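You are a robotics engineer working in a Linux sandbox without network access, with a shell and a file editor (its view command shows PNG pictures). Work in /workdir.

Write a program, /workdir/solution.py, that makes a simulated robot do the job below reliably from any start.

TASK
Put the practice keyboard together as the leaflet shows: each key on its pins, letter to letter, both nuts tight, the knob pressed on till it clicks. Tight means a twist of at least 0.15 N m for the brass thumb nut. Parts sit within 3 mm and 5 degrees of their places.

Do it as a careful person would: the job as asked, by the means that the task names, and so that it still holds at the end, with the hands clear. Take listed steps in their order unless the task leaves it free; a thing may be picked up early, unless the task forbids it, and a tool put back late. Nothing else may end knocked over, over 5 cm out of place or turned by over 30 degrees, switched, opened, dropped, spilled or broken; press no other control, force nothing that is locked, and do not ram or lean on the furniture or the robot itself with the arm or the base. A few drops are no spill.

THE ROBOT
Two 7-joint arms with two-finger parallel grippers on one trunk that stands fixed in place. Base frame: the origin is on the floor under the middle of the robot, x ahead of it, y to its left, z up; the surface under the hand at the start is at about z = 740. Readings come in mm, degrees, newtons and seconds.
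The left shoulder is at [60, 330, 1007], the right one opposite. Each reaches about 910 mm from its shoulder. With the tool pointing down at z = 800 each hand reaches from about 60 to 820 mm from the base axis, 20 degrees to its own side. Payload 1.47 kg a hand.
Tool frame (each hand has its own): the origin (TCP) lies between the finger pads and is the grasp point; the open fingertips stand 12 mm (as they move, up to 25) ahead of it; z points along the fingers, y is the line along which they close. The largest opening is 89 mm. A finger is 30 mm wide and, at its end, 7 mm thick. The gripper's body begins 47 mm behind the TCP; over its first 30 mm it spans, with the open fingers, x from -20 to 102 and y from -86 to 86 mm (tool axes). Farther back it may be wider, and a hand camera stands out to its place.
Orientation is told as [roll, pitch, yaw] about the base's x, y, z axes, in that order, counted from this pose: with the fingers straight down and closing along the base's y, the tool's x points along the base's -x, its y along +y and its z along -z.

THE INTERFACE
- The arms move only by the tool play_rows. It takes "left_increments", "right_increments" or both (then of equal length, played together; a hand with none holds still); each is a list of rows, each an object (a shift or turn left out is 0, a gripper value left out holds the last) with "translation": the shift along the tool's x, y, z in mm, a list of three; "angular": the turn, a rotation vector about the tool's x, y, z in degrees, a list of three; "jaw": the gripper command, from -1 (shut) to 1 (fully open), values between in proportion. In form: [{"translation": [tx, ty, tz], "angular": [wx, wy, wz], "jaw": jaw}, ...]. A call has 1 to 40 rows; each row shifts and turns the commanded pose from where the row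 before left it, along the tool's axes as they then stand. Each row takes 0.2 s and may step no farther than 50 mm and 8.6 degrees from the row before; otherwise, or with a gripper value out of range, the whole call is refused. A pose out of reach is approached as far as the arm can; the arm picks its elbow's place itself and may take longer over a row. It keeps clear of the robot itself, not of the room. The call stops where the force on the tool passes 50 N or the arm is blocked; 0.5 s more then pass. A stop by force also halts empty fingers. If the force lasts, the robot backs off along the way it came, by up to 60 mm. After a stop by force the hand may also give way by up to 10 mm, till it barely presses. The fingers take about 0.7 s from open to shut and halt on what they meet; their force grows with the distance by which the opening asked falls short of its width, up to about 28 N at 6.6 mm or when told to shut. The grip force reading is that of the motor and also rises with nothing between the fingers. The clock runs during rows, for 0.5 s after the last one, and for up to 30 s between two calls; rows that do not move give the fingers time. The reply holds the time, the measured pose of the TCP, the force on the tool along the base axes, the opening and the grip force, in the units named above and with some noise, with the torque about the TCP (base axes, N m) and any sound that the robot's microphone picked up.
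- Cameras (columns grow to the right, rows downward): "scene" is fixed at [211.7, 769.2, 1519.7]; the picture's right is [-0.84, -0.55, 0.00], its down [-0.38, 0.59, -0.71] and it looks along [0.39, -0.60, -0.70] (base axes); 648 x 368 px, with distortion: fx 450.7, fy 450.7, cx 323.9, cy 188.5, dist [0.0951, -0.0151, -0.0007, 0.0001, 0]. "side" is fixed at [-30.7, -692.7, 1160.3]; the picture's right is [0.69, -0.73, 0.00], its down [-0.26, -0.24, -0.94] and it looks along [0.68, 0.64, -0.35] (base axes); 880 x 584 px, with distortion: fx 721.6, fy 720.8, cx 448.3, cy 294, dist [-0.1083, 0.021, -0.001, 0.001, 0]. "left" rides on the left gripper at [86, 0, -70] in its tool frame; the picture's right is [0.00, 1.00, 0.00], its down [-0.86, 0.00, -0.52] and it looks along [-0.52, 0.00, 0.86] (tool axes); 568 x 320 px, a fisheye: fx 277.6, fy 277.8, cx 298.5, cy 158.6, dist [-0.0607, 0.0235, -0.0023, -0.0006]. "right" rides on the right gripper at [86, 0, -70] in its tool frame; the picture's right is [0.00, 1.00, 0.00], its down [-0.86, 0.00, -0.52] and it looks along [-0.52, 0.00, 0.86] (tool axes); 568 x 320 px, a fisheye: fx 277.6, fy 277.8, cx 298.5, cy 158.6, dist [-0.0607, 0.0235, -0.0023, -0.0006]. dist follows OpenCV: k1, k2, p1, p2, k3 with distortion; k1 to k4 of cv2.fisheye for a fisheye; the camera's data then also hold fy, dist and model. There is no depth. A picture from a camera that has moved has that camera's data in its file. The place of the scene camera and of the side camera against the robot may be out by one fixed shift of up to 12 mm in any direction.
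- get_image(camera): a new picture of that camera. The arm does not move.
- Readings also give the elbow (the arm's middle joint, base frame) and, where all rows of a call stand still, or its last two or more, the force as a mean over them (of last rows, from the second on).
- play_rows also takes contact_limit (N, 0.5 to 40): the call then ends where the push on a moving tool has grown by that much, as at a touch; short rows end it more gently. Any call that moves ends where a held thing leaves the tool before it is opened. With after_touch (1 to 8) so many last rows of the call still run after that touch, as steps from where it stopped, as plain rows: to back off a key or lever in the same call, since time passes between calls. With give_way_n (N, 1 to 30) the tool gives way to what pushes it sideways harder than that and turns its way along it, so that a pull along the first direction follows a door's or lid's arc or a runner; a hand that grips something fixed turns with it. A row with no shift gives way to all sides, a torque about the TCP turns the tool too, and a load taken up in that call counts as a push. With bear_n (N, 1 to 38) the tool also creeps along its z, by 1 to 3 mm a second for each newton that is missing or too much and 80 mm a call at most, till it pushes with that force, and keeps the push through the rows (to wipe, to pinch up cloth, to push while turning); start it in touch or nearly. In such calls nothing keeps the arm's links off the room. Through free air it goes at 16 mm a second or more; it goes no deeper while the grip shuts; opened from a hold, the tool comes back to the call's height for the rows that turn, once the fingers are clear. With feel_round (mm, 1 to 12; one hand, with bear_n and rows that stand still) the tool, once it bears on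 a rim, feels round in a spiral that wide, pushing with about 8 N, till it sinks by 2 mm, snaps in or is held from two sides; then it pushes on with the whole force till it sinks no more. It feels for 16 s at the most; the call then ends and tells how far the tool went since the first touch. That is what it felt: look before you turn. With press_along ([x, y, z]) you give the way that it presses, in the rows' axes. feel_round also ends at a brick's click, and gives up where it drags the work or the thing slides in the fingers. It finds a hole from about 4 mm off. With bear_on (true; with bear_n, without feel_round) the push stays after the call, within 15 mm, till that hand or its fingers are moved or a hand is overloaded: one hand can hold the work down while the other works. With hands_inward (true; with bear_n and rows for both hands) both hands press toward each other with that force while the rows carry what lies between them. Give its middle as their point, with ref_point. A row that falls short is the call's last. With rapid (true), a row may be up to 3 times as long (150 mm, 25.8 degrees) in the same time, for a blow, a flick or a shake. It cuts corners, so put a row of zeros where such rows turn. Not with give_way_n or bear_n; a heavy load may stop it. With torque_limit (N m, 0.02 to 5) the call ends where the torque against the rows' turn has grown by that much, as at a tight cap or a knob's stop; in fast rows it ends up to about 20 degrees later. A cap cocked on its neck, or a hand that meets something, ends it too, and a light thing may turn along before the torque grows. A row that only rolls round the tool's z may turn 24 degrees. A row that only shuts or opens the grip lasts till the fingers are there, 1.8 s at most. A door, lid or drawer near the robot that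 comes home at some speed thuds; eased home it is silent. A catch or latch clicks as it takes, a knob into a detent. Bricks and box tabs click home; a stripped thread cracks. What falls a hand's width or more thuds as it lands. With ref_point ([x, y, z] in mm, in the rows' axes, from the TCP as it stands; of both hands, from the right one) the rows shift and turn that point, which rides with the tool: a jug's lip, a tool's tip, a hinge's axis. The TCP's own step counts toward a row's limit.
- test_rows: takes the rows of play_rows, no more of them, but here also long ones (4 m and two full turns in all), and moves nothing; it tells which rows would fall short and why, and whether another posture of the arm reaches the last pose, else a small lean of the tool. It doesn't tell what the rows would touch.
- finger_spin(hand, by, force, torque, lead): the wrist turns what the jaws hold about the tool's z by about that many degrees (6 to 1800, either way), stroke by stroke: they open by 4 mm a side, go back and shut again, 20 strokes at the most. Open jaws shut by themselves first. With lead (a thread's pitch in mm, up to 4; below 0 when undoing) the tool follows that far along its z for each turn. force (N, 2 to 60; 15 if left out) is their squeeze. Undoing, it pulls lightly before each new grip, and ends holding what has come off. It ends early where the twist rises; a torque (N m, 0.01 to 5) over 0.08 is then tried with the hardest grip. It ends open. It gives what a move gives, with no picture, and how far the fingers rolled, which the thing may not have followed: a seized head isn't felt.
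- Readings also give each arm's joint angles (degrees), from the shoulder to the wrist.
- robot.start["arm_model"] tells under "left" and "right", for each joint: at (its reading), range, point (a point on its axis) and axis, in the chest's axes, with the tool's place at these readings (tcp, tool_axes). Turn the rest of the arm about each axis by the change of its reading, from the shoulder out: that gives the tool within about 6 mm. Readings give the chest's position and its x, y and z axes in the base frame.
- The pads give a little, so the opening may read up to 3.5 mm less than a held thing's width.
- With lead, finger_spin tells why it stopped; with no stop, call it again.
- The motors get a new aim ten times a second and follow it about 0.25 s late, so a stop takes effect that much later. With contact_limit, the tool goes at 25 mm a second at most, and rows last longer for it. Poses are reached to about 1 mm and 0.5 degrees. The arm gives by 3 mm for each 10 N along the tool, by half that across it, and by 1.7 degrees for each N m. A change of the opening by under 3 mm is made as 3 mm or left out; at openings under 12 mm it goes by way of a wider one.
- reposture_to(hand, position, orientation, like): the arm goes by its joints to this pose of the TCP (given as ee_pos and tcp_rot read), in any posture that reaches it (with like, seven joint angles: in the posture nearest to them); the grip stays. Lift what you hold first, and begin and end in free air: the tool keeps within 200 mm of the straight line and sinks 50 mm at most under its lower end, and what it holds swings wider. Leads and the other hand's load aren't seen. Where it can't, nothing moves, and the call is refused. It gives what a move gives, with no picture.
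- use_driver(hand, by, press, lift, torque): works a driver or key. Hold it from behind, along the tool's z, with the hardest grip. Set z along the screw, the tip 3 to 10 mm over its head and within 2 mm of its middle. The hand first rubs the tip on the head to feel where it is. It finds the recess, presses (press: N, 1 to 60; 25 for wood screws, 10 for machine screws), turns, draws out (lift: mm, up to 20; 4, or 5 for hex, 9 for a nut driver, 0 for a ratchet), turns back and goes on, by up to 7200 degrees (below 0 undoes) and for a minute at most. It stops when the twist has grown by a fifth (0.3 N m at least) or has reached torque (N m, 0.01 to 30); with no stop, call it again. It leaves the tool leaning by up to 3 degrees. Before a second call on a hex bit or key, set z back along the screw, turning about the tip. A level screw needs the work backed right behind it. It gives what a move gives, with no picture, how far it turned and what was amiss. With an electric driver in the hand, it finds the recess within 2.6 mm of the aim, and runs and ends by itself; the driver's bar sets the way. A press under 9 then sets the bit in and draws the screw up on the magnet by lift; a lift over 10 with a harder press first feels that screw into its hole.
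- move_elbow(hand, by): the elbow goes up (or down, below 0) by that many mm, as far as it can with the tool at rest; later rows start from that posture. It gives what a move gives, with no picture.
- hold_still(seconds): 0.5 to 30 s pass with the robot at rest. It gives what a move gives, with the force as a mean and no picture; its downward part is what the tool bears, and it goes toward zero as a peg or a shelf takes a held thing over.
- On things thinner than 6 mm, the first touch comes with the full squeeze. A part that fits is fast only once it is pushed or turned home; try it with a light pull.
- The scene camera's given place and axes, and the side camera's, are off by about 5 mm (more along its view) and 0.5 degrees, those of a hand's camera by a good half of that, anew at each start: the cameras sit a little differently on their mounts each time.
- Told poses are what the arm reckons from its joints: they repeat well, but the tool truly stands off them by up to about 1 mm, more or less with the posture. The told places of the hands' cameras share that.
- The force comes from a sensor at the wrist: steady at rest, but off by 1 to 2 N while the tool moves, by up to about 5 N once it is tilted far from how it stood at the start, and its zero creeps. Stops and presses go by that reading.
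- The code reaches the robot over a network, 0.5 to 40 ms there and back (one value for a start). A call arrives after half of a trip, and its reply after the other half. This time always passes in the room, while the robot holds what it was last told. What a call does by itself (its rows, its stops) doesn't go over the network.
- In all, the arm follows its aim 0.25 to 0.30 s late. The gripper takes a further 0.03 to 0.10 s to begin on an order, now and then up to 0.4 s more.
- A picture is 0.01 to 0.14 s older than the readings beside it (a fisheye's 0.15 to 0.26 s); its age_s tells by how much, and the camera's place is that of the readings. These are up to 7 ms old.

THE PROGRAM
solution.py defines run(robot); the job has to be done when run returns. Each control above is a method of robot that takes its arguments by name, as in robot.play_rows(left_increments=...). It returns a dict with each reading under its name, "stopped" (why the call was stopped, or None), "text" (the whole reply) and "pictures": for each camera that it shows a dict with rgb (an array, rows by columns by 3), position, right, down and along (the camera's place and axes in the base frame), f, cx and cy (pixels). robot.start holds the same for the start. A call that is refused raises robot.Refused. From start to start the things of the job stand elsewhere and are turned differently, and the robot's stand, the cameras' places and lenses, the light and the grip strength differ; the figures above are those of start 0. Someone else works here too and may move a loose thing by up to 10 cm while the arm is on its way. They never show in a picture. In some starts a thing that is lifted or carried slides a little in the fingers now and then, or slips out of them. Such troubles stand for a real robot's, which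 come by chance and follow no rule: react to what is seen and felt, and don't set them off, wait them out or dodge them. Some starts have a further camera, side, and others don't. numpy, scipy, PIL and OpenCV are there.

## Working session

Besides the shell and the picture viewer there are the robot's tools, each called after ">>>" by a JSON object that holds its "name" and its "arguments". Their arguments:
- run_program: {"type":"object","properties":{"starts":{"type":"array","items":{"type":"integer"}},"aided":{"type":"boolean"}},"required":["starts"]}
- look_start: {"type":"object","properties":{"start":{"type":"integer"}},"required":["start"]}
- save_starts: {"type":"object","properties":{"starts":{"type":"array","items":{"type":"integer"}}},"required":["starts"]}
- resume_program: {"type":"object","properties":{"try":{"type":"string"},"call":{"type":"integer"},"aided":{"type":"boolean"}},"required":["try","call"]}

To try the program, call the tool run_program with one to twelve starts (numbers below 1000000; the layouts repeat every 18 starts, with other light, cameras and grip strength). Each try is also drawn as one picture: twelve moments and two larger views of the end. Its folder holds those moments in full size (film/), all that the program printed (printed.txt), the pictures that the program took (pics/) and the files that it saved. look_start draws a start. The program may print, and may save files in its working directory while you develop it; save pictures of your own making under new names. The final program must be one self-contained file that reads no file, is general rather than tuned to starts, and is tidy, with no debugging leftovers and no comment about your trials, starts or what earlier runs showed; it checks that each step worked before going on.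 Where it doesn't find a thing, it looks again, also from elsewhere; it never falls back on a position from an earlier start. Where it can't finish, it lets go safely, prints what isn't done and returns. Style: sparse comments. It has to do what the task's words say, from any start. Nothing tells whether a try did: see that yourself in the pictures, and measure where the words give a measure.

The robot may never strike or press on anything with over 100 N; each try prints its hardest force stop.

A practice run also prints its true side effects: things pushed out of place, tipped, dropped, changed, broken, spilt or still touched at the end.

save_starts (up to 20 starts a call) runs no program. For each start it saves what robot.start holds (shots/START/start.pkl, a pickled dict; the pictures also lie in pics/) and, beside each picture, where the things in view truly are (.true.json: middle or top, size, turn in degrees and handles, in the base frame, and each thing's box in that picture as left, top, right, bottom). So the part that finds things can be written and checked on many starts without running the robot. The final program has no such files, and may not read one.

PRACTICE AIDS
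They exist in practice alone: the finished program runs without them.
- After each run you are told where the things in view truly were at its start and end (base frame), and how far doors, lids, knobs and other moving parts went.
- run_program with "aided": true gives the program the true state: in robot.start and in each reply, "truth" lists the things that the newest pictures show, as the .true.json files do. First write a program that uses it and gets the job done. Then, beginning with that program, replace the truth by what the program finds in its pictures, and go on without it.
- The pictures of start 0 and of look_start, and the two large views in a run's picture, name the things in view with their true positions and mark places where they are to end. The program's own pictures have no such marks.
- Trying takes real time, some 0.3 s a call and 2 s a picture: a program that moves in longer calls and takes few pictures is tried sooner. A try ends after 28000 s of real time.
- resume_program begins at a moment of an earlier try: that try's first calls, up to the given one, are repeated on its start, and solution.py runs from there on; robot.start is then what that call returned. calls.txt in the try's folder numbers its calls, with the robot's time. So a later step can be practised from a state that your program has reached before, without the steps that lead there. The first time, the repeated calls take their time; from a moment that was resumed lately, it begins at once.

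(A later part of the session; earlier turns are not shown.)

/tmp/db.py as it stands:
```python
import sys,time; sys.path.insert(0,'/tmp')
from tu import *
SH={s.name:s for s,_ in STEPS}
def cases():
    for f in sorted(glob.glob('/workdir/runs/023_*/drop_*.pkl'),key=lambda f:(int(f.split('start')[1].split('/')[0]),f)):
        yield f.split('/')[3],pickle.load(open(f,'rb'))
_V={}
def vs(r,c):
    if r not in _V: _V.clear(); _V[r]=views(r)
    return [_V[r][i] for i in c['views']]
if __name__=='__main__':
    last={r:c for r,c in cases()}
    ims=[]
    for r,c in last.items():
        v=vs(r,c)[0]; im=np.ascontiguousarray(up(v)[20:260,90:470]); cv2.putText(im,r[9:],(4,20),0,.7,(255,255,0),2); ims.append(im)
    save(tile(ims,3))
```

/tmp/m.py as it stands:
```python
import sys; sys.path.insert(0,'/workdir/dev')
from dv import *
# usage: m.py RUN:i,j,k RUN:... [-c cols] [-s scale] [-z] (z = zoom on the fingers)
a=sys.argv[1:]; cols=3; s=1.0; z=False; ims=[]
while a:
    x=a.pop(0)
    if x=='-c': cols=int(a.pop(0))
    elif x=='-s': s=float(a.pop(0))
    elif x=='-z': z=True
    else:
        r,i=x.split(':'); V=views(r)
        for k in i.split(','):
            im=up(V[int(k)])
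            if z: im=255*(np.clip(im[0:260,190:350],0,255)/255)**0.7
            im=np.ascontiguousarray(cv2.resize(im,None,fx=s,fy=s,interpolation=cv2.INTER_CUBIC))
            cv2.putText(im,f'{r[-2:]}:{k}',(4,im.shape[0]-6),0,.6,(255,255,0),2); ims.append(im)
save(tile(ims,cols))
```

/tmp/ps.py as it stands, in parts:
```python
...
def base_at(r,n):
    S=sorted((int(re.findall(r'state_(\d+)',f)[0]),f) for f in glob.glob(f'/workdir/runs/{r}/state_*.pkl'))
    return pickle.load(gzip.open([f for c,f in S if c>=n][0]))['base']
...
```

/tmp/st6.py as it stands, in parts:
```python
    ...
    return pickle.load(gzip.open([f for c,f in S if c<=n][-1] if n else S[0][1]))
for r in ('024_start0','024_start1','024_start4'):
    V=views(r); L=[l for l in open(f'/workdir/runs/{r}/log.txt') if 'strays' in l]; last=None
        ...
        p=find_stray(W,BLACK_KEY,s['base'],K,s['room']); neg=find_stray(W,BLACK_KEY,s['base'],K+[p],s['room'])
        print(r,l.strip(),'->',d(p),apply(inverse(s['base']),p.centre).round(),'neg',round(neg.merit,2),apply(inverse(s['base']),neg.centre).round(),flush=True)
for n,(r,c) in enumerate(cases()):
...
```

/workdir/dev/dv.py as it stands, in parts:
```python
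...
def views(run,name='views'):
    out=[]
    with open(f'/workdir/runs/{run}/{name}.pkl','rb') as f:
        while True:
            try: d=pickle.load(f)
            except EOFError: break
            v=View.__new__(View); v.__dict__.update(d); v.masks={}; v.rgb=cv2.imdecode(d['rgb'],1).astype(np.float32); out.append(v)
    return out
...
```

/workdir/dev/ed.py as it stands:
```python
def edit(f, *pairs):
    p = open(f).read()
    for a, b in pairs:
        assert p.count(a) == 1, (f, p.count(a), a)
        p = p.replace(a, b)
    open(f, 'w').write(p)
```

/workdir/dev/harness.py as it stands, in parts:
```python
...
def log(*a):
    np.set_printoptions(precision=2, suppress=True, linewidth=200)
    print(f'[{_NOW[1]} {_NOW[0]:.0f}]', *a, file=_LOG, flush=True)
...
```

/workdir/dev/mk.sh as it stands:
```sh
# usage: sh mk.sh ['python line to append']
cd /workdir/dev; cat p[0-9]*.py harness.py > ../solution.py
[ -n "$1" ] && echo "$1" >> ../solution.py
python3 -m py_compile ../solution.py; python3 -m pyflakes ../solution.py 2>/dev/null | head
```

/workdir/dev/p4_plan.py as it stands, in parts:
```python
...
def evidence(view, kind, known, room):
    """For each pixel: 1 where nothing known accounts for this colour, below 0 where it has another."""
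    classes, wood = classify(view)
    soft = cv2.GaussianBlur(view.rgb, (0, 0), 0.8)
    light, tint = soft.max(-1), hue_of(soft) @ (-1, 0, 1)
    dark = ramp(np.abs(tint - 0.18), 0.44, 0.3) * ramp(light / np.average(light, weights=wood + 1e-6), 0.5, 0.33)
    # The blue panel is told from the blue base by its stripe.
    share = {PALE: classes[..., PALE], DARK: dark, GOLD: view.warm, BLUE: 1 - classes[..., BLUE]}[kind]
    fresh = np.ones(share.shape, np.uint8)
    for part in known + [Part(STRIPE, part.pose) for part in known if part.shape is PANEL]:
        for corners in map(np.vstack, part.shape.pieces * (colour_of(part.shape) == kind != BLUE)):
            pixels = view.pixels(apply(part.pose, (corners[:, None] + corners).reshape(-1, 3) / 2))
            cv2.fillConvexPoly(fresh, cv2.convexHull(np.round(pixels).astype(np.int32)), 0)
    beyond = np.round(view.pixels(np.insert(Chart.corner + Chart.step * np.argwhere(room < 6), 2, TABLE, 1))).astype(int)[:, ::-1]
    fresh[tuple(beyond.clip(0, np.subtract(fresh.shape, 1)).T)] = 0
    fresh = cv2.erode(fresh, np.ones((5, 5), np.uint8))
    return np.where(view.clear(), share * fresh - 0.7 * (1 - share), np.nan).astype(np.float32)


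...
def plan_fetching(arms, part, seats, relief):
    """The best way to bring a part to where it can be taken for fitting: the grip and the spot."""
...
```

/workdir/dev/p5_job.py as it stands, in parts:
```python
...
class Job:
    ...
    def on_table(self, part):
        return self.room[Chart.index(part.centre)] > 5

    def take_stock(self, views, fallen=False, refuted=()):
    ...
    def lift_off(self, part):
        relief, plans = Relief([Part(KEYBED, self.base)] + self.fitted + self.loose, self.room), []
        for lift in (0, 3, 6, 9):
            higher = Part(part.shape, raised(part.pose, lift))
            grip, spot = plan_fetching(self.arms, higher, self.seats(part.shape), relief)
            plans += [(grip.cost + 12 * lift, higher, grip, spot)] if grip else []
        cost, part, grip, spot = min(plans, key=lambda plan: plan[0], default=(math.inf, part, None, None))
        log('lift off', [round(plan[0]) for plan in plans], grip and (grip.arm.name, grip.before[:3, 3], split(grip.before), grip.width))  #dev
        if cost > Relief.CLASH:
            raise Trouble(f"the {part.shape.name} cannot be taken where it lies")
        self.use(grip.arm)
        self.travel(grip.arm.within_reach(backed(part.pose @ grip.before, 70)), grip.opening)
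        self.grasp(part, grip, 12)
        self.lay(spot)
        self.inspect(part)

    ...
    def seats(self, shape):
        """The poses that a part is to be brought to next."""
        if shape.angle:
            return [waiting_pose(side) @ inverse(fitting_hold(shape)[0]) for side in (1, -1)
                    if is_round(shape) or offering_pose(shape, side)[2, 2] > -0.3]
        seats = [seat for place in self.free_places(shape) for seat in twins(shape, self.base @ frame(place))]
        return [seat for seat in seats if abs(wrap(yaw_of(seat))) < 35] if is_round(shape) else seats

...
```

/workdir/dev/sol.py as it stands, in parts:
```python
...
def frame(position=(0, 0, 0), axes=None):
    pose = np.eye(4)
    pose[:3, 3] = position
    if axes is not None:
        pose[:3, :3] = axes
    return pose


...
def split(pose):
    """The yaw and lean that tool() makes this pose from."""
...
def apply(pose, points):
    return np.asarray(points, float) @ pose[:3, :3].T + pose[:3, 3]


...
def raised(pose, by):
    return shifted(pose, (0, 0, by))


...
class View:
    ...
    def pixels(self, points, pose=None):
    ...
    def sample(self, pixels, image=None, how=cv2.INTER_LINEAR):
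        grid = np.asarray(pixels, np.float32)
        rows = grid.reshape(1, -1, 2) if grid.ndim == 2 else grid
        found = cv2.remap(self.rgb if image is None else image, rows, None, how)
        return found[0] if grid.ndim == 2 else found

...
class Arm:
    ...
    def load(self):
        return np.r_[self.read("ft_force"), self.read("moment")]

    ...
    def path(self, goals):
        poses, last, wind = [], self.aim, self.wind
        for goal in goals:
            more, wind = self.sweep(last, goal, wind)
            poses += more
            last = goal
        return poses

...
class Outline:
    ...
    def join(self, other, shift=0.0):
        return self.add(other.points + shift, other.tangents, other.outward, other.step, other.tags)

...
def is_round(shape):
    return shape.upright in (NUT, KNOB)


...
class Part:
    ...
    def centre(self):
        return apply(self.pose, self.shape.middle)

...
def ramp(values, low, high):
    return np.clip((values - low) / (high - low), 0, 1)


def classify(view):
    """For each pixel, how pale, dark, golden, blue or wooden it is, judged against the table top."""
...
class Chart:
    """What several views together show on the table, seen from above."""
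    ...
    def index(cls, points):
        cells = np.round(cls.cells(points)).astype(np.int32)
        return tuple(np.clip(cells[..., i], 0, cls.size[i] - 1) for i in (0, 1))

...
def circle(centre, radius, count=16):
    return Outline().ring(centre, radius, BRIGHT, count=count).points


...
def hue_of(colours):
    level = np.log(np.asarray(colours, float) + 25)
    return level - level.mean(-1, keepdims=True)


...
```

```bash
cd /workdir; for s in 7 9; do echo == $s; grep -E "DROP|TROUBLE|strays|lift off|inspect|missed|pressed 3 |NOT SEATED|drag|cut short|unflip" runs/025_start$s/log.txt | cut -c1-170 | head -30; done
```

```text
== 7
[105 135] DROP hover black key
[106 136] TROUBLE provoked [573.8  88.  827.2]
[129 176] inspect black key 90 -> 90 3 0.24 [186.03 419.58 745.97] 0
[142 212] strays 0:0.73 90:0.18 180:0.62 -90:0.24 [-35.49  12.81  36.55]
[152 242] strays 0:0.55 90:0.15 180:0.47 -90:0.15 [-34.36  10.66  36.98]
[152 242] lift off [1116, 1152, 299, 259] ('left', array([-3.15, 72.38, 34.27]), (92.49923215811772, array([-27.71, -10.41])), np.float64(11.5))
[158 265] missed 0.0 0.0
[160 267] TROUBLE the fingers missed the black key [647.   87.5 857.7]
[184 301] strays 0:0.66 90:0.32 180:0.58 -90:0.35 [-43.25  13.39  31.5 ]
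[193 329] strays 0:0.86 90:0.50 180:0.77 -90:0.57 [-43.95  11.01  33.77]
[193 329] lift off [1116, 1152, 1188, 1224] ('left', array([ 0.  , 25.  , 27.63]), (89.99999999999999, array([ 0., -0.])), np.float64(11.5))
[193 329] TROUBLE the black key cannot be taken where it lies [575.5  79.6 864.1]
[217 375] strays 0:0.61 90:0.29 180:0.54 -90:0.33 [-43.24  11.43  31.83]
[226 404] strays 0:0.88 90:0.53 180:0.82 -90:0.59 [-43.97  10.6   34.15]
[226 404] lift off [1116, 1152, 1188, 1224] ('left', array([ 0.  , 25.  , 27.63]), (89.99999999999999, array([ 0., -0.])), np.float64(11.5))
[226 404] TROUBLE the black key cannot be taken where it lies [572.6  80.4 864.3]
[250 450] strays 0:0.69 90:0.30 180:0.60 -90:0.34 [-42.64  13.46  32.63]
[259 478] strays 0:0.86 90:0.50 180:0.78 -90:0.56 [-44.7   11.06  33.32]
[259 478] lift off [1116, 1152, 1188, 1224] ('left', array([ 0.  , 25.  , 27.63]), (89.99999999999999, array([ 0., -0.])), np.float64(11.5))
[259 478] TROUBLE the black key cannot be taken where it lies [574.8  79.1 865.6]
[280 526] inspect black key 90 -> -90 3 0.24 [186.55 421.77 746.21] -180
[293 563] strays 0:0.62 90:0.28 180:0.54 -90:0.32 [-42.94  11.36  32.01]
[302 590] strays 0:0.89 90:0.51 180:0.81 -90:0.57 [-43.57  11.62  34.44]
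[302 590] lift off [1116, 1152, 1188, 1224] ('left', array([ 0.  , 25.  , 27.63]), (89.99999999999999, array([ 0., -0.])), np.float64(11.5))
[302 590] TROUBLE the black key cannot be taken where it lies [573.1  80.3 864.3]
== 9
[65 97] DROP hover black key
[66 98] TROUBLE provoked [561.1  20.1 825.4]
[93 137] strays 0:0.27 90:0.18 180:0.22 -90:0.14 [45.83 11.58 33.52]
[103 162] strays 0:0.12 90:0.21 180:0.08 -90:0.21 [54.23  3.62 26.02]
[145 241] inspect black key 180 -> 180 3 0.31 [524.11 -68.17 753.41] 90
[251 397] TROUBLE the black key did not go down [586.6  16.  816.9]
[278 446] strays 0:0.27 90:0.22 180:0.21 -90:0.18 [47.25 14.37 31.53]
[287 469] strays 0:0.16 90:0.23 180:0.09 -90:0.22 [54.84  3.17 26.44]
[329 546] inspect black key 90 -> 180 3 0.37 [536.94 -54.17 753.49] -90
[418 666] TROUBLE the black key did not go down [585.2  14.8 816.9]
[445 712] strays 0:0.30 90:0.19 180:0.24 -90:0.15 [47.02 15.44 33.34]
[454 734] strays 0:0.19 90:0.19 180:0.13 -90:0.17 [53.9   6.22 26.77]
[496 812] inspect black key 90 -> 180 3 0.28 [549.59 -60.76 754.33] 91
[584 930] TROUBLE the black key did not go down [585.2  14.7 816.3]
[611 977] strays 0:0.31 90:0.16 180:0.25 -90:0.14 [48.71 19.63 31.58]
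[620 999] strays 0:0.19 90:0.17 180:0.12 -90:0.17 [49.22 21.2  29.97]
[661 1079] inspect black key 90 -> 180 3 0.26 [534.3  -67.35 753.49] 90
[744 1198] TROUBLE the black key did not go down [585.8  14.7 815.5]
[771 1244] strays 0:0.27 90:0.10 180:0.20 -90:0.09 [48.59 19.71 32.38]
[780 1268] strays 0:0.19 90:0.15 180:0.10 -90:0.15 [48.98 22.6  29.96]
[901 1433] TROUBLE the black key did not go down [586.   15.4 816.4]
```

```bash
cd /workdir; grep -E "^\[(17[0-9]|18[0-9]|19[0-3]) .*view" runs/025_start7/log.txt | tr '\n' ' '; echo; grep -E "^\[(8[0-9]|9[0-9]|10[0-3]) .*view" runs/025_start9/log.txt | tr '\n' ' '; a=$(grep -E "^\[(18[5-9]|19[0-3]) .*view" runs/025_start7/log.txt | awk '{print $4}' | paste -sd,); b=$(grep -E "^\[(8[0-9]|9[0-9]|10[0-3]) .*view" runs/025_start9/log.txt | awk '{print $4}' | tail -6| paste -sd,); python3 /tmp/m.py -c 3 -s 0.8 025_start7:$a 025_start9:$b
```

```text
[172 280] view 39 left [175 290] view 40 left [178 292] view 41 left [181 296] view 42 left [184 301] view 43 left [187 313] view 44 left [190 320] view 45 left [193 329] view 46 left 
[80 114] view 20 right [83 124] view 21 right [86 127] view 22 right [89 132] view 23 right [93 137] view 24 right [96 149] view 25 right [99 154] view 26 right [103 162] view 27 right 
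```

View /tmp/a.png

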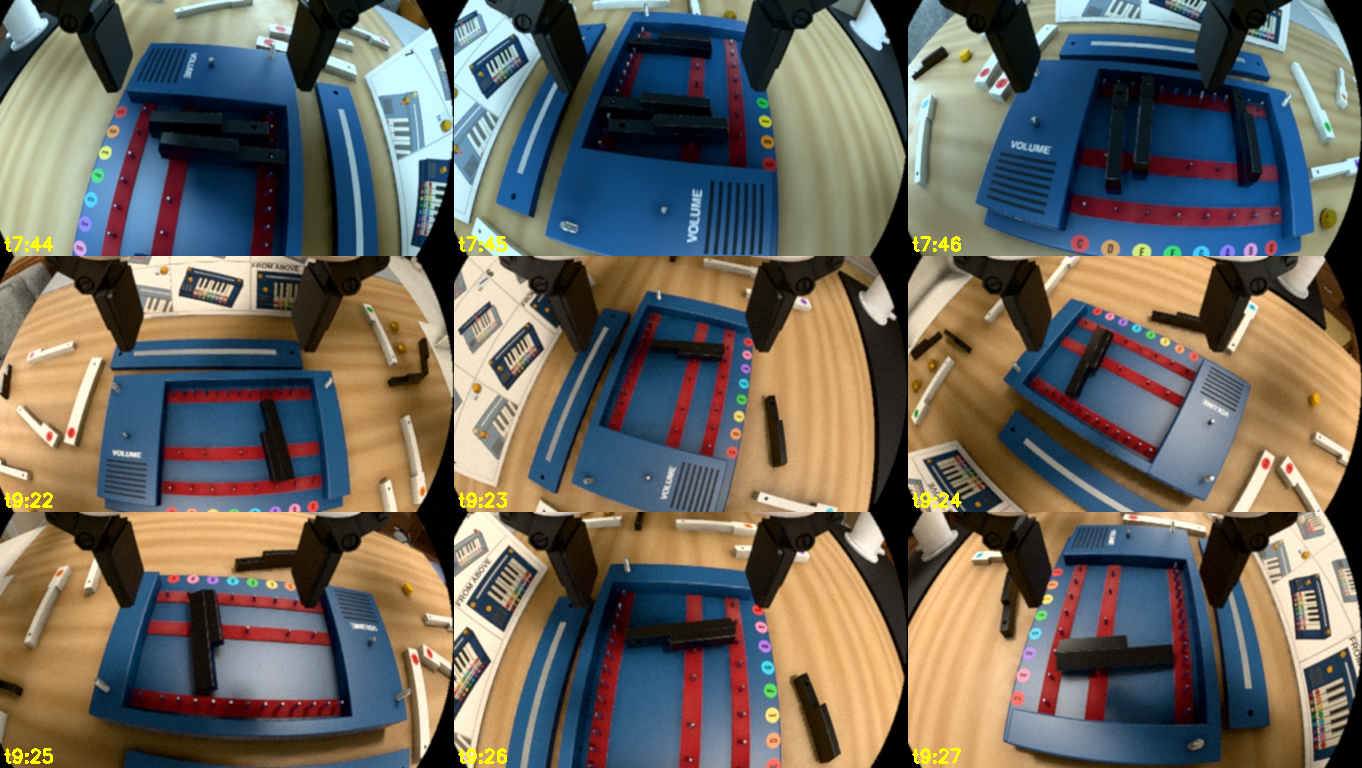

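```bash
cd /workdir/dev; cat > /tmp/sl.py <<'E'
import sys,glob,gzip,pickle,re,numpy as np
n=0;out=[]
for f in sorted(glob.glob('/workdir/runs/0[12]*_start*/log.txt')):
    run=f[:-8]
    st=sorted(glob.glob(run+'/state_*.pkl'),key=lambda s:int(s.split('_')[-1][:-4]))
    try: base=pickle.load(gzip.open(st[0],'rb'))['base']
    except Exception: continue
    name=None
    for l in open(f):
        if '] take ' in l: name=' '.join(l.split()[3:5])
        if 'gripped' in l: n+=1; g=[int(x) for x in l[1:].split(']')[0].split()]
        if 'left the tool' in l or 'slipped' in l:
            p=[float(x) for x in l.rsplit('[',1)[1].strip()[:-1].split()]
            c=[int(x) for x in l[1:].split(']')[0].split()]
            q=(np.linalg.inv(base)@np.r_[p,1])[:3].round()
            out.append(f"{run[14:]} {name} dc{c[0]-g[0]} dt{c[1]-g[1]} {q} {'BASE' if abs(q[0])<165 and -105<q[1]<180 else ''}")
print(n,len(out),sum('BASE' in o for o in out)); print('\n'.join(o for o in out if 'BASE' in o))
E
python3 /tmp/sl.py; cat > /tmp/ev.py <<'E'
import sys; sys.path.insert(0,'/tmp')
from db import *
r='025_start9'; V=views(r); b=base_at(r,60)
for k in range(21,28):
    v=V[k]; soft=cv2.GaussianBlur(v.rgb,(0,0),.8); cl,w=classify(v); W=np.average(soft.reshape(-1,3),weights=w.ravel()+1e-6,axis=0)
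    col=v.sample(v.pixels(apply(b,[(50,0,30),(50,-15,30),(52,25,28),(0,-13,15),(0,64,15)])),soft); print(col[:2].round().tolist(),(hue_of(col)@(-1,0,1)).round(2),(hue_of(col)@(-1,1,0)).round(2),W.round(),(hue_of(W)@(-1,0,1)).round(2))
E
python3 /tmp/ev.py
```

```text
[[18.0, 13.0, 13.0], [24.0, 8.0, 11.0]] [-0.12 -0.32  0.25 -0.88 -0.93] [-0.13 -0.39  0.1  -1.02 -0.98] [198. 154. 102.] -0.56
[[20.0, 16.0, 14.0], [30.0, 23.0, 26.0]] [-0.14 -0.07  0.35 -1.14 -1.18] [-0.08 -0.12  0.17 -1.16 -1.17] [167. 129.  84.] -0.57
[[25.0, 19.0, 22.0], [16.0, 6.0, 14.0]] [-0.05 -0.05  0.37 -1.1  -1.09] [-0.11 -0.28  0.15 -1.1  -1.09] [175. 136.  90.] -0.56
[[48.0, 42.0, 36.0], [33.0, 28.0, 33.0]] [-0.17 -0.01  0.35 -1.07 -1.25] [-0.08 -0.08  0.13 -1.04 -1.21] [166. 129.  82.] -0.58
[[19.0, 15.0, 10.0], [24.0, 18.0, 12.0]] [-0.23 -0.26  0.   -0.98 -1.17] [-0.1  -0.12 -0.01 -0.96 -1.18] [161. 124.  78.] -0.6
[[25.0, 17.0, 21.0], [8.0, 4.0, 14.0]] [-0.09  0.15  0.56 -1.14 -1.23] [-0.18 -0.14  0.3  -1.12 -1.19] [191. 149.  97.] -0.57
[[40.0, 36.0, 31.0], [53.0, 48.0, 41.0]] [-0.15 -0.16 -0.2  -0.95 -0.94] [-0.06 -0.07 -0.08 -0.91 -1.04] [195. 154. 106.] -0.52Traceback (most recent call last):
  File "/tmp/sl.py", line 13, in <module>
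    p=[float(x) for x in l.rsplit('[',1)[1].strip()[:-1].split()]
       ~~~~~^^^
ValueError: could not convert string to float: '124]'
```

```bash
cd /workdir/dev; cat > /tmp/e.py <<'E'
from ed import edit
edit('p4_plan.py',
('''    dark = ramp(np.abs(tint - 0.18), 0.44, 0.3) * ramp(light / np.average(light, weights=wood + 1e-6), 0.5, 0.33)
''','''    table_light, table_tint = (np.average(image, weights=wood + 1e-6) for image in (light, tint))
    dark = ramp(light / table_light, 0.5, 0.33) * ramp(tint - table_tint, 0.15, 0.3) * ramp(tint, 0.62, 0.48)
'''))
E
PYTHONPATH=. python3 /tmp/e.py; sed -i "s/if 'left the tool' in l or 'slipped' in l:/if ('left the tool' in l or 'slipped' in l) and l.count('[')>1:/" /tmp/sl.py; python3 /tmp/sl.py; sed -i "s/for r in ('024_start0','024_start1','024_start4')/for r in ('025_start9','025_start7','024_start1','024_start4')/; s/L\[:4\]/L[:2]/; s/print(r,l.strip(),/print(r,/" /tmp/st6.py; python3 /tmp/st6.py
```

```text
1882 26 6
013_start12 top panel dc2 dt3 [-27. 141. 114.] BASE
013_start15 nut (np.float64(0.87), dc9 dt9 [135.  65.  96.] BASE
013_start15 nut (np.float64(0.87), dc11 dt13 [139.  72. 129.] BASE
014_start43 top panel dc1 dt1 [-19. 160.  41.] BASE
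014_start50 E (np.float64(0.96), dc2 dt4 [ -1. -86. 107.] BASE
024_start1 black key dc2 dt4 [160.  77. 125.] BASE
025_start9 -> black key/-90 [578.  32.] y-80 m0.79 [56.  5. 26.] neg -0.13 [49.  8. 48.]
025_start9 -> black key/-90 [577.  31.] y-79 m0.73 [57.  4. 27.] neg -0.01 [-213.  116.   33.]
025_start7 -> black key/0 [585.  75.] y-86 m0.68 [-36.  11.  35.] neg -0.18 [-20.  10.  61.]
025_start7 -> black key/0 [584.  74.] y-85 m0.50 [-35.  10.  34.] neg -0.15 [-22.  27.  48.]
024_start1 -> black key/0 [727. -53.] y-170 m0.76 [140. 155.  24.] neg -0.13 [71. 45. 59.]
024_start1 -> black key/0 [728. -52.] y-172 m0.73 [139. 155.  24.] neg -0.22 [58. 37. 60.]
024_start4 -> black key/0 [549. -32.] y-121 m0.88 [120. -25.  54.] neg 0.8 [88.  3. 37.]
024_start4 -> black key/0 [547. -34.] y-117 m0.91 [121. -27.  52.] neg 0.81 [94.  1. 30.]
0 B black key/0 [772. -50.] y-171 m-0.13 [ 88. 148.  12.]
3 A black key/90 [592.  42.] y49 m-0.15 [45. 18. 55.]
6 high C black key/0 [567. 215.] y-103 m-0.20 [-76.  -9.  52.]
9 G black key/0 [614.  24.] y-150 m-0.10 [63. 40. 58.]
12 black key black key/90 [519.  25.] y-33 m0.74 [ 64. -55.  27.]
15 A black key/0 [583.  48.] y-91 m-0.11 [40.  9. 61.]
18 B black key/0 [667.  22.] y-159 m-0.14 [66. 43. 57.]
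21 black key black key/180 [ 612. -130.] y80 m0.78 [168.  38.  11.]
28 top panel black key/90 [534. 180.] y-152 m0.18 [-93. -41.  48.]
31 A black key/0 [614.  21.] y-147 m-0.09 [66. 41. 57.]
34 top panel black key/-90 [568.  93.] y-175 m-0.22 [-4. -7. 53.]
```

```bash
cd /workdir/dev; cat > /tmp/e.py <<'E'
from ed import edit
edit('p5_job.py',
('''        for lift in (0, 3, 6, 9):
            higher = Part(part.shape, raised(part.pose, lift))
            grip, spot = plan_fetching(self.arms, higher, self.seats(part.shape), relief)
            plans += [(grip.cost + 12 * lift, higher, grip, spot)] if grip else []
''','''        offsets = [(0, 0, lift) for lift in (0, 3, 6, 9)] + [(4, 0, 9), (-4, 0, 9), (0, -12, 9)] * (not is_round(part.shape))
        for offset in offsets:
            aimed = Part(part.shape, part.pose @ frame(offset))
            grip, spot = plan_fetching(self.arms, aimed, self.seats(part.shape), relief)
            plans += [(grip.cost + 12 * np.abs(offset).sum(), aimed, grip, spot)] if grip else []
'''))
E
PYTHONPATH=. python3 /tmp/e.py; sh mk.sh "RESUME=('025_start7',160); LIMIT=520"; ls ../runs/025_start7/state* ../runs/025_start9/state* | xargs -n1 basename | tr '\n' ' '
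```

```text
state_106.pkl state_160.pkl state_193.pkl state_226.pkl state_259.pkl state_302.pkl state_50.pkl state_69.pkl state_91.pkl state_176.pkl state_199.pkl state_251.pkl state_360.pkl state_418.pkl state_52.pkl state_527.pkl state_584.pkl state_66.pkl state_693.pkl state_744.pkl state_843.pkl state_901.pkl 
```

>>> {"name": "resume_program", "arguments": {"try": "025_start7", "call": 160}}

```text
start 7: the program ran to its end; ended at 633 s after 172 calls; force stops 0; side effects: none; picture: runs/026_start7/film.png
truly, at the start (base frame, mm): low c piano key middle [723.0, 284.0, 748.0], turned -89.0 degrees; black piano key middle [501.0, 237.0, 753.0], turned -83.0 degrees; note d piano key middle [770.0, -361.0, 748.0], turned -127.0 degrees; black piano key middle [377.0, 73.0, 753.0], turned -75.0 degrees; note e piano key middle [381.0, 428.0, 748.0], turned -120.0 degrees; note f piano key middle [698.0, -210.0, 748.0], turned -88.0 degrees; black piano key middle [482.0, -376.0, 753.0], turned -59.0 degrees; note g piano key middle [554.0, 358.0, 748.0], turned 122.0 degrees; black piano key middle [704.0, 493.0, 753.0], turned 39.0 degrees; note a piano key middle [576.0, -219.0, 748.0], turned 7.0 degrees; black piano key middle [692.0, -155.0, 753.0], turned -104.0 degrees; note b piano key middle [841.0, 350.0, 748.0], turned 84.0 degrees; high c piano key middle [703.0, 230.0, 748.0], turned -100.0 degrees; top panel middle [735.0, 30.0, 746.0], turned -88.0 degrees; brass thumb nut middle [511.0, -176.0, 748.0], turned 45.0 degrees; brass thumb nut middle [533.0, -440.0, 748.0], turned 3.0 degrees
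truly, at the end (base frame, mm): low c piano key middle [723.0, 284.0, 748.0], turned -89.0 degrees; black piano key middle [420.0, -114.0, 753.0], turned -118.0 degrees; note d piano key middle [770.0, -361.0, 748.0], turned -127.0 degrees; black piano key middle [599.0, 61.0, 775.0], turned -89.0 degrees; note e piano key middle [381.0, 428.0, 748.0], turned -120.0 degrees; note f piano key middle [698.0, -210.0, 748.0], turned -88.0 degrees; black piano key middle [482.0, -376.0, 753.0], turned -59.0 degrees; note g piano key middle [554.0, 358.0, 748.0], turned 122.0 degrees; black piano key middle [552.0, 253.0, 753.0], turned -60.0 degrees; note a piano key middle [576.0, -219.0, 748.0], turned 7.0 degrees; black piano key middle [599.0, -34.0, 775.0], turned -90.0 degrees; note b piano key middle [841.0, 350.0, 748.0], turned 84.0 degrees; high c piano key middle [703.0, 230.0, 748.0], turned -100.0 degrees; top panel middle [735.0, 30.0, 746.0], turned -88.0 degrees; brass thumb nut middle [511.0, -176.0, 748.0], turned 45.0 degrees; brass thumb nut middle [533.0, -440.0, 748.0], turned 3.0 degrees
Not fitted: 3 x black key, 1 x low C, 1 x D, 1 x E, 1 x F, 1 x G, 1 x A, 1 x B, 1 x high C, 1 x top panel, 2 x nut, 1 x knob
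```

```bash
cd /workdir; grep -vE "view|base |ways|checkpoint" runs/026_start7/log.txt | cut -c1-190 | head -60
```

```text
[160 0] plan black key 0 [704.29 492.6  752.77] left 18 27.5
[163 274] take black key 0 0.9 0 [ 0.58  0.18 -0.18  0.    0.    1.38]
[168 279] gripped 0.0 12.0 [ 0.3   0.13  1.32 -0.2  -0.1   0.16]
[177 291] down 26.5 [  0.2   -0.67 -26.49  -0.1    0.     0.05] [ 0.4   1.    0.9  -0.15  0.04  0.  ]
[181 294] down 26.4 [ -0.25  -0.17 -26.39  -0.1    0.     0.05] [ 0.1   0.7   0.6  -0.11  0.   -0.01]
[184 297] down 26.5 [ -0.55  -0.07 -26.49  -0.2    0.1    0.05] [ 0.2   0.9   0.7  -0.14  0.02 -0.02]
[190 302] down 26.5 [ -0.55   0.53 -26.49  -0.1    0.1    0.05] [ 0.2   0.9   0.4  -0.15  0.01 -0.02]
[193 305] down 26.5 [ -0.45   0.03 -26.49  -0.1    0.1    0.05] [-0.1   1.    0.4  -0.16 -0.03 -0.01]
[199 310] down 26.6 [ -0.56   0.06 -26.59  -0.1    0.1   -0.05] [ 0.2   0.6   0.6  -0.09  0.   -0.01]
[205 315] down 26.4 [  0.65   0.29 -26.39  -0.1    0.1    0.05] [ 0.6   0.9   0.8  -0.15  0.06 -0.01]
[211 320] down 26.6 [ -0.25  -0.97 -26.59  -0.1    0.1    0.05] [-0.2   0.9   0.7  -0.13 -0.03 -0.01]
[212 320] TROUBLE the black key did not go down [585.5  88.4 828.8]
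[216 330] laid 2.490888976719816 12.0
[227 341] guesses black key/-90[167. 514.]0.58
[227 341] parts 3 knob[718. 376.]0.96 B[841. 350.]0.95 D[ 769. -362.]0.90 A[ 576. -220.]0.89 high C[702. 229.]0.89 G[554. 357.]0.88 black key[ 482. -378.]0.86 E[380. 426.]0.85 F[ 699. -212.]
[227 341] travel left 370 4 [179.67 513.65 838.48]
[236 372] inspect black key -90 -> 180 3 0.27 [174.97 501.52 752.96] 0
[236 372] guesses black key/-90[167. 514.]0.58
[236 372] parts 3 knob[718. 376.]0.96 B[841. 350.]0.95 D[ 769. -362.]0.90 A[ 576. -220.]0.89 high C[701. 229.]0.89 G[554. 357.]0.88 black key[ 482. -378.]0.86 E[380. 426.]0.85 F[ 699. -212.]
[236 372] travel left 511 2 [493.12  38.52 936.97]
[249 408] strays 0:0.58 90:0.22 180:0.47 -90:0.25 [-41.26  13.17  32.53]
[258 435] strays 0:0.85 90:0.36 180:0.69 -90:0.44 [-42.1   11.56  33.92]
[258 435] lift off [1120, 1156, 1192, 1228, 1276, 1276, 436] ('left', array([-1.58, -5.52, 33.09]), (91.24738248820314, array([-27.93,  -5.2 ])), np.float64(11.5))
[264 460] missed 16.450553819365215 23.9
[266 462] TROUBLE the fingers missed the black key [576.3  88.  870.7]
[278 474] guesses black key/90[167. 514.]0.59
[278 474] parts 3 knob[718. 376.]0.96 B[841. 350.]0.95 D[ 769. -362.]0.90 A[ 576. -220.]0.89 high C[701. 229.]0.89 G[553. 356.]0.88 black key[ 482. -378.]0.86 E[380. 426.]0.85 F[ 699. -212.]
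[278 474] travel left 383 4 [179.55 514.41 838.36]
[287 500] inspect black key 90 -> -90 3 0.19 [168.79 504.25 745.81] -1
[287 500] guesses black key/90[167. 514.]0.59
[287 500] parts 3 knob[718. 376.]0.96 B[841. 350.]0.95 D[ 769. -362.]0.90 A[ 576. -220.]0.89 high C[701. 229.]0.89 G[553. 356.]0.88 black key[ 482. -378.]0.86 E[380. 426.]0.85 F[ 699. -212.]
[287 500] travel left 520 2 [492.99  38.29 936.97]
[300 536] strays 0:0.54 90:0.22 180:0.46 -90:0.26 [-41.81  11.4   32.98]
[309 564] strays 0:0.85 90:0.37 180:0.69 -90:0.43 [-42.42  11.41  34.4 ]
[309 564] lift off [1119, 1155, 1191, 1227, 1275, 1275, 482] ('right', array([ -3.15, -23.46,  34.2 ]), (87.12584778479034, array([ 31.66, -10.53])), np.float64(11.5))
[316 594] gripped 0.0 10.9 [ 1.05 -0.31  0.56  0.15  0.07  0.07]
[319 604] laid 10.526992046140776 10.9
[330 620] inspect black key 0 -> 0 3 1.03 [ 419.76 -115.07  752.5 ] -119
[332 633] elbow 106 [  34.1 -585.1 1158. ] [ -98.1 -328.  1258.9] -104.4 -153.4 [ 0.32  0.39 -0.5  -0.1  -0.1   0.  ] None
[332 633] real 328.79165267944336 cpu 83.273891641
```

```bash
cd /workdir/dev; cat > /tmp/rv.py <<'E'
import sys,glob,gzip,pickle,numpy as np,cv2
ims=[]
for r in sys.argv[1:]:
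    st=sorted(glob.glob(f'/workdir/runs/{r}/state_*.pkl'),key=lambda s:int(s.split('_')[-1][:-4]))
    room=pickle.load(gzip.open(st[0],'rb'))['room']
    a=np.dstack([(room<0)*200+(room<15)*50,np.clip(room*2,0,255),np.clip(room*2,0,255)]).astype(np.uint8)
    for x,y in((167,514),(186,420),(177,612)): cv2.circle(a,(int((y+620)/2),int((x-160)/2)),4,(255,255,0),-1)
    ims.append(cv2.resize(a[::-1,::-1],None,fx=.6,fy=.6))
cv2.imwrite('/tmp/a.png',np.hstack(ims)[...,::-1])
E
python3 /tmp/rv.py 025_start7 024_start1 025_start9
```

```text
(no output)
```

View /tmp/a.png

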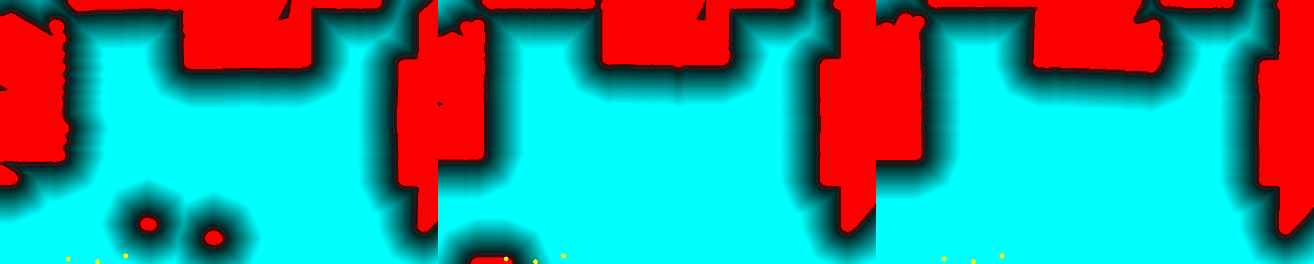

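```bash
cd /workdir/dev; cat > /tmp/e.py <<'E'
from ed import edit
edit('p5_job.py',
('''        return self.room[Chart.index(part.centre)] > 5
''','''        return self.room[Chart.index(part.centre)] > 5 and part.centre[0] > Chart.corner[0] + 40
'''))
E
PYTHONPATH=. python3 /tmp/e.py; sh mk.sh; mkdir -p bak5; cp p*.py bak5/
```

```text
(no output)
```

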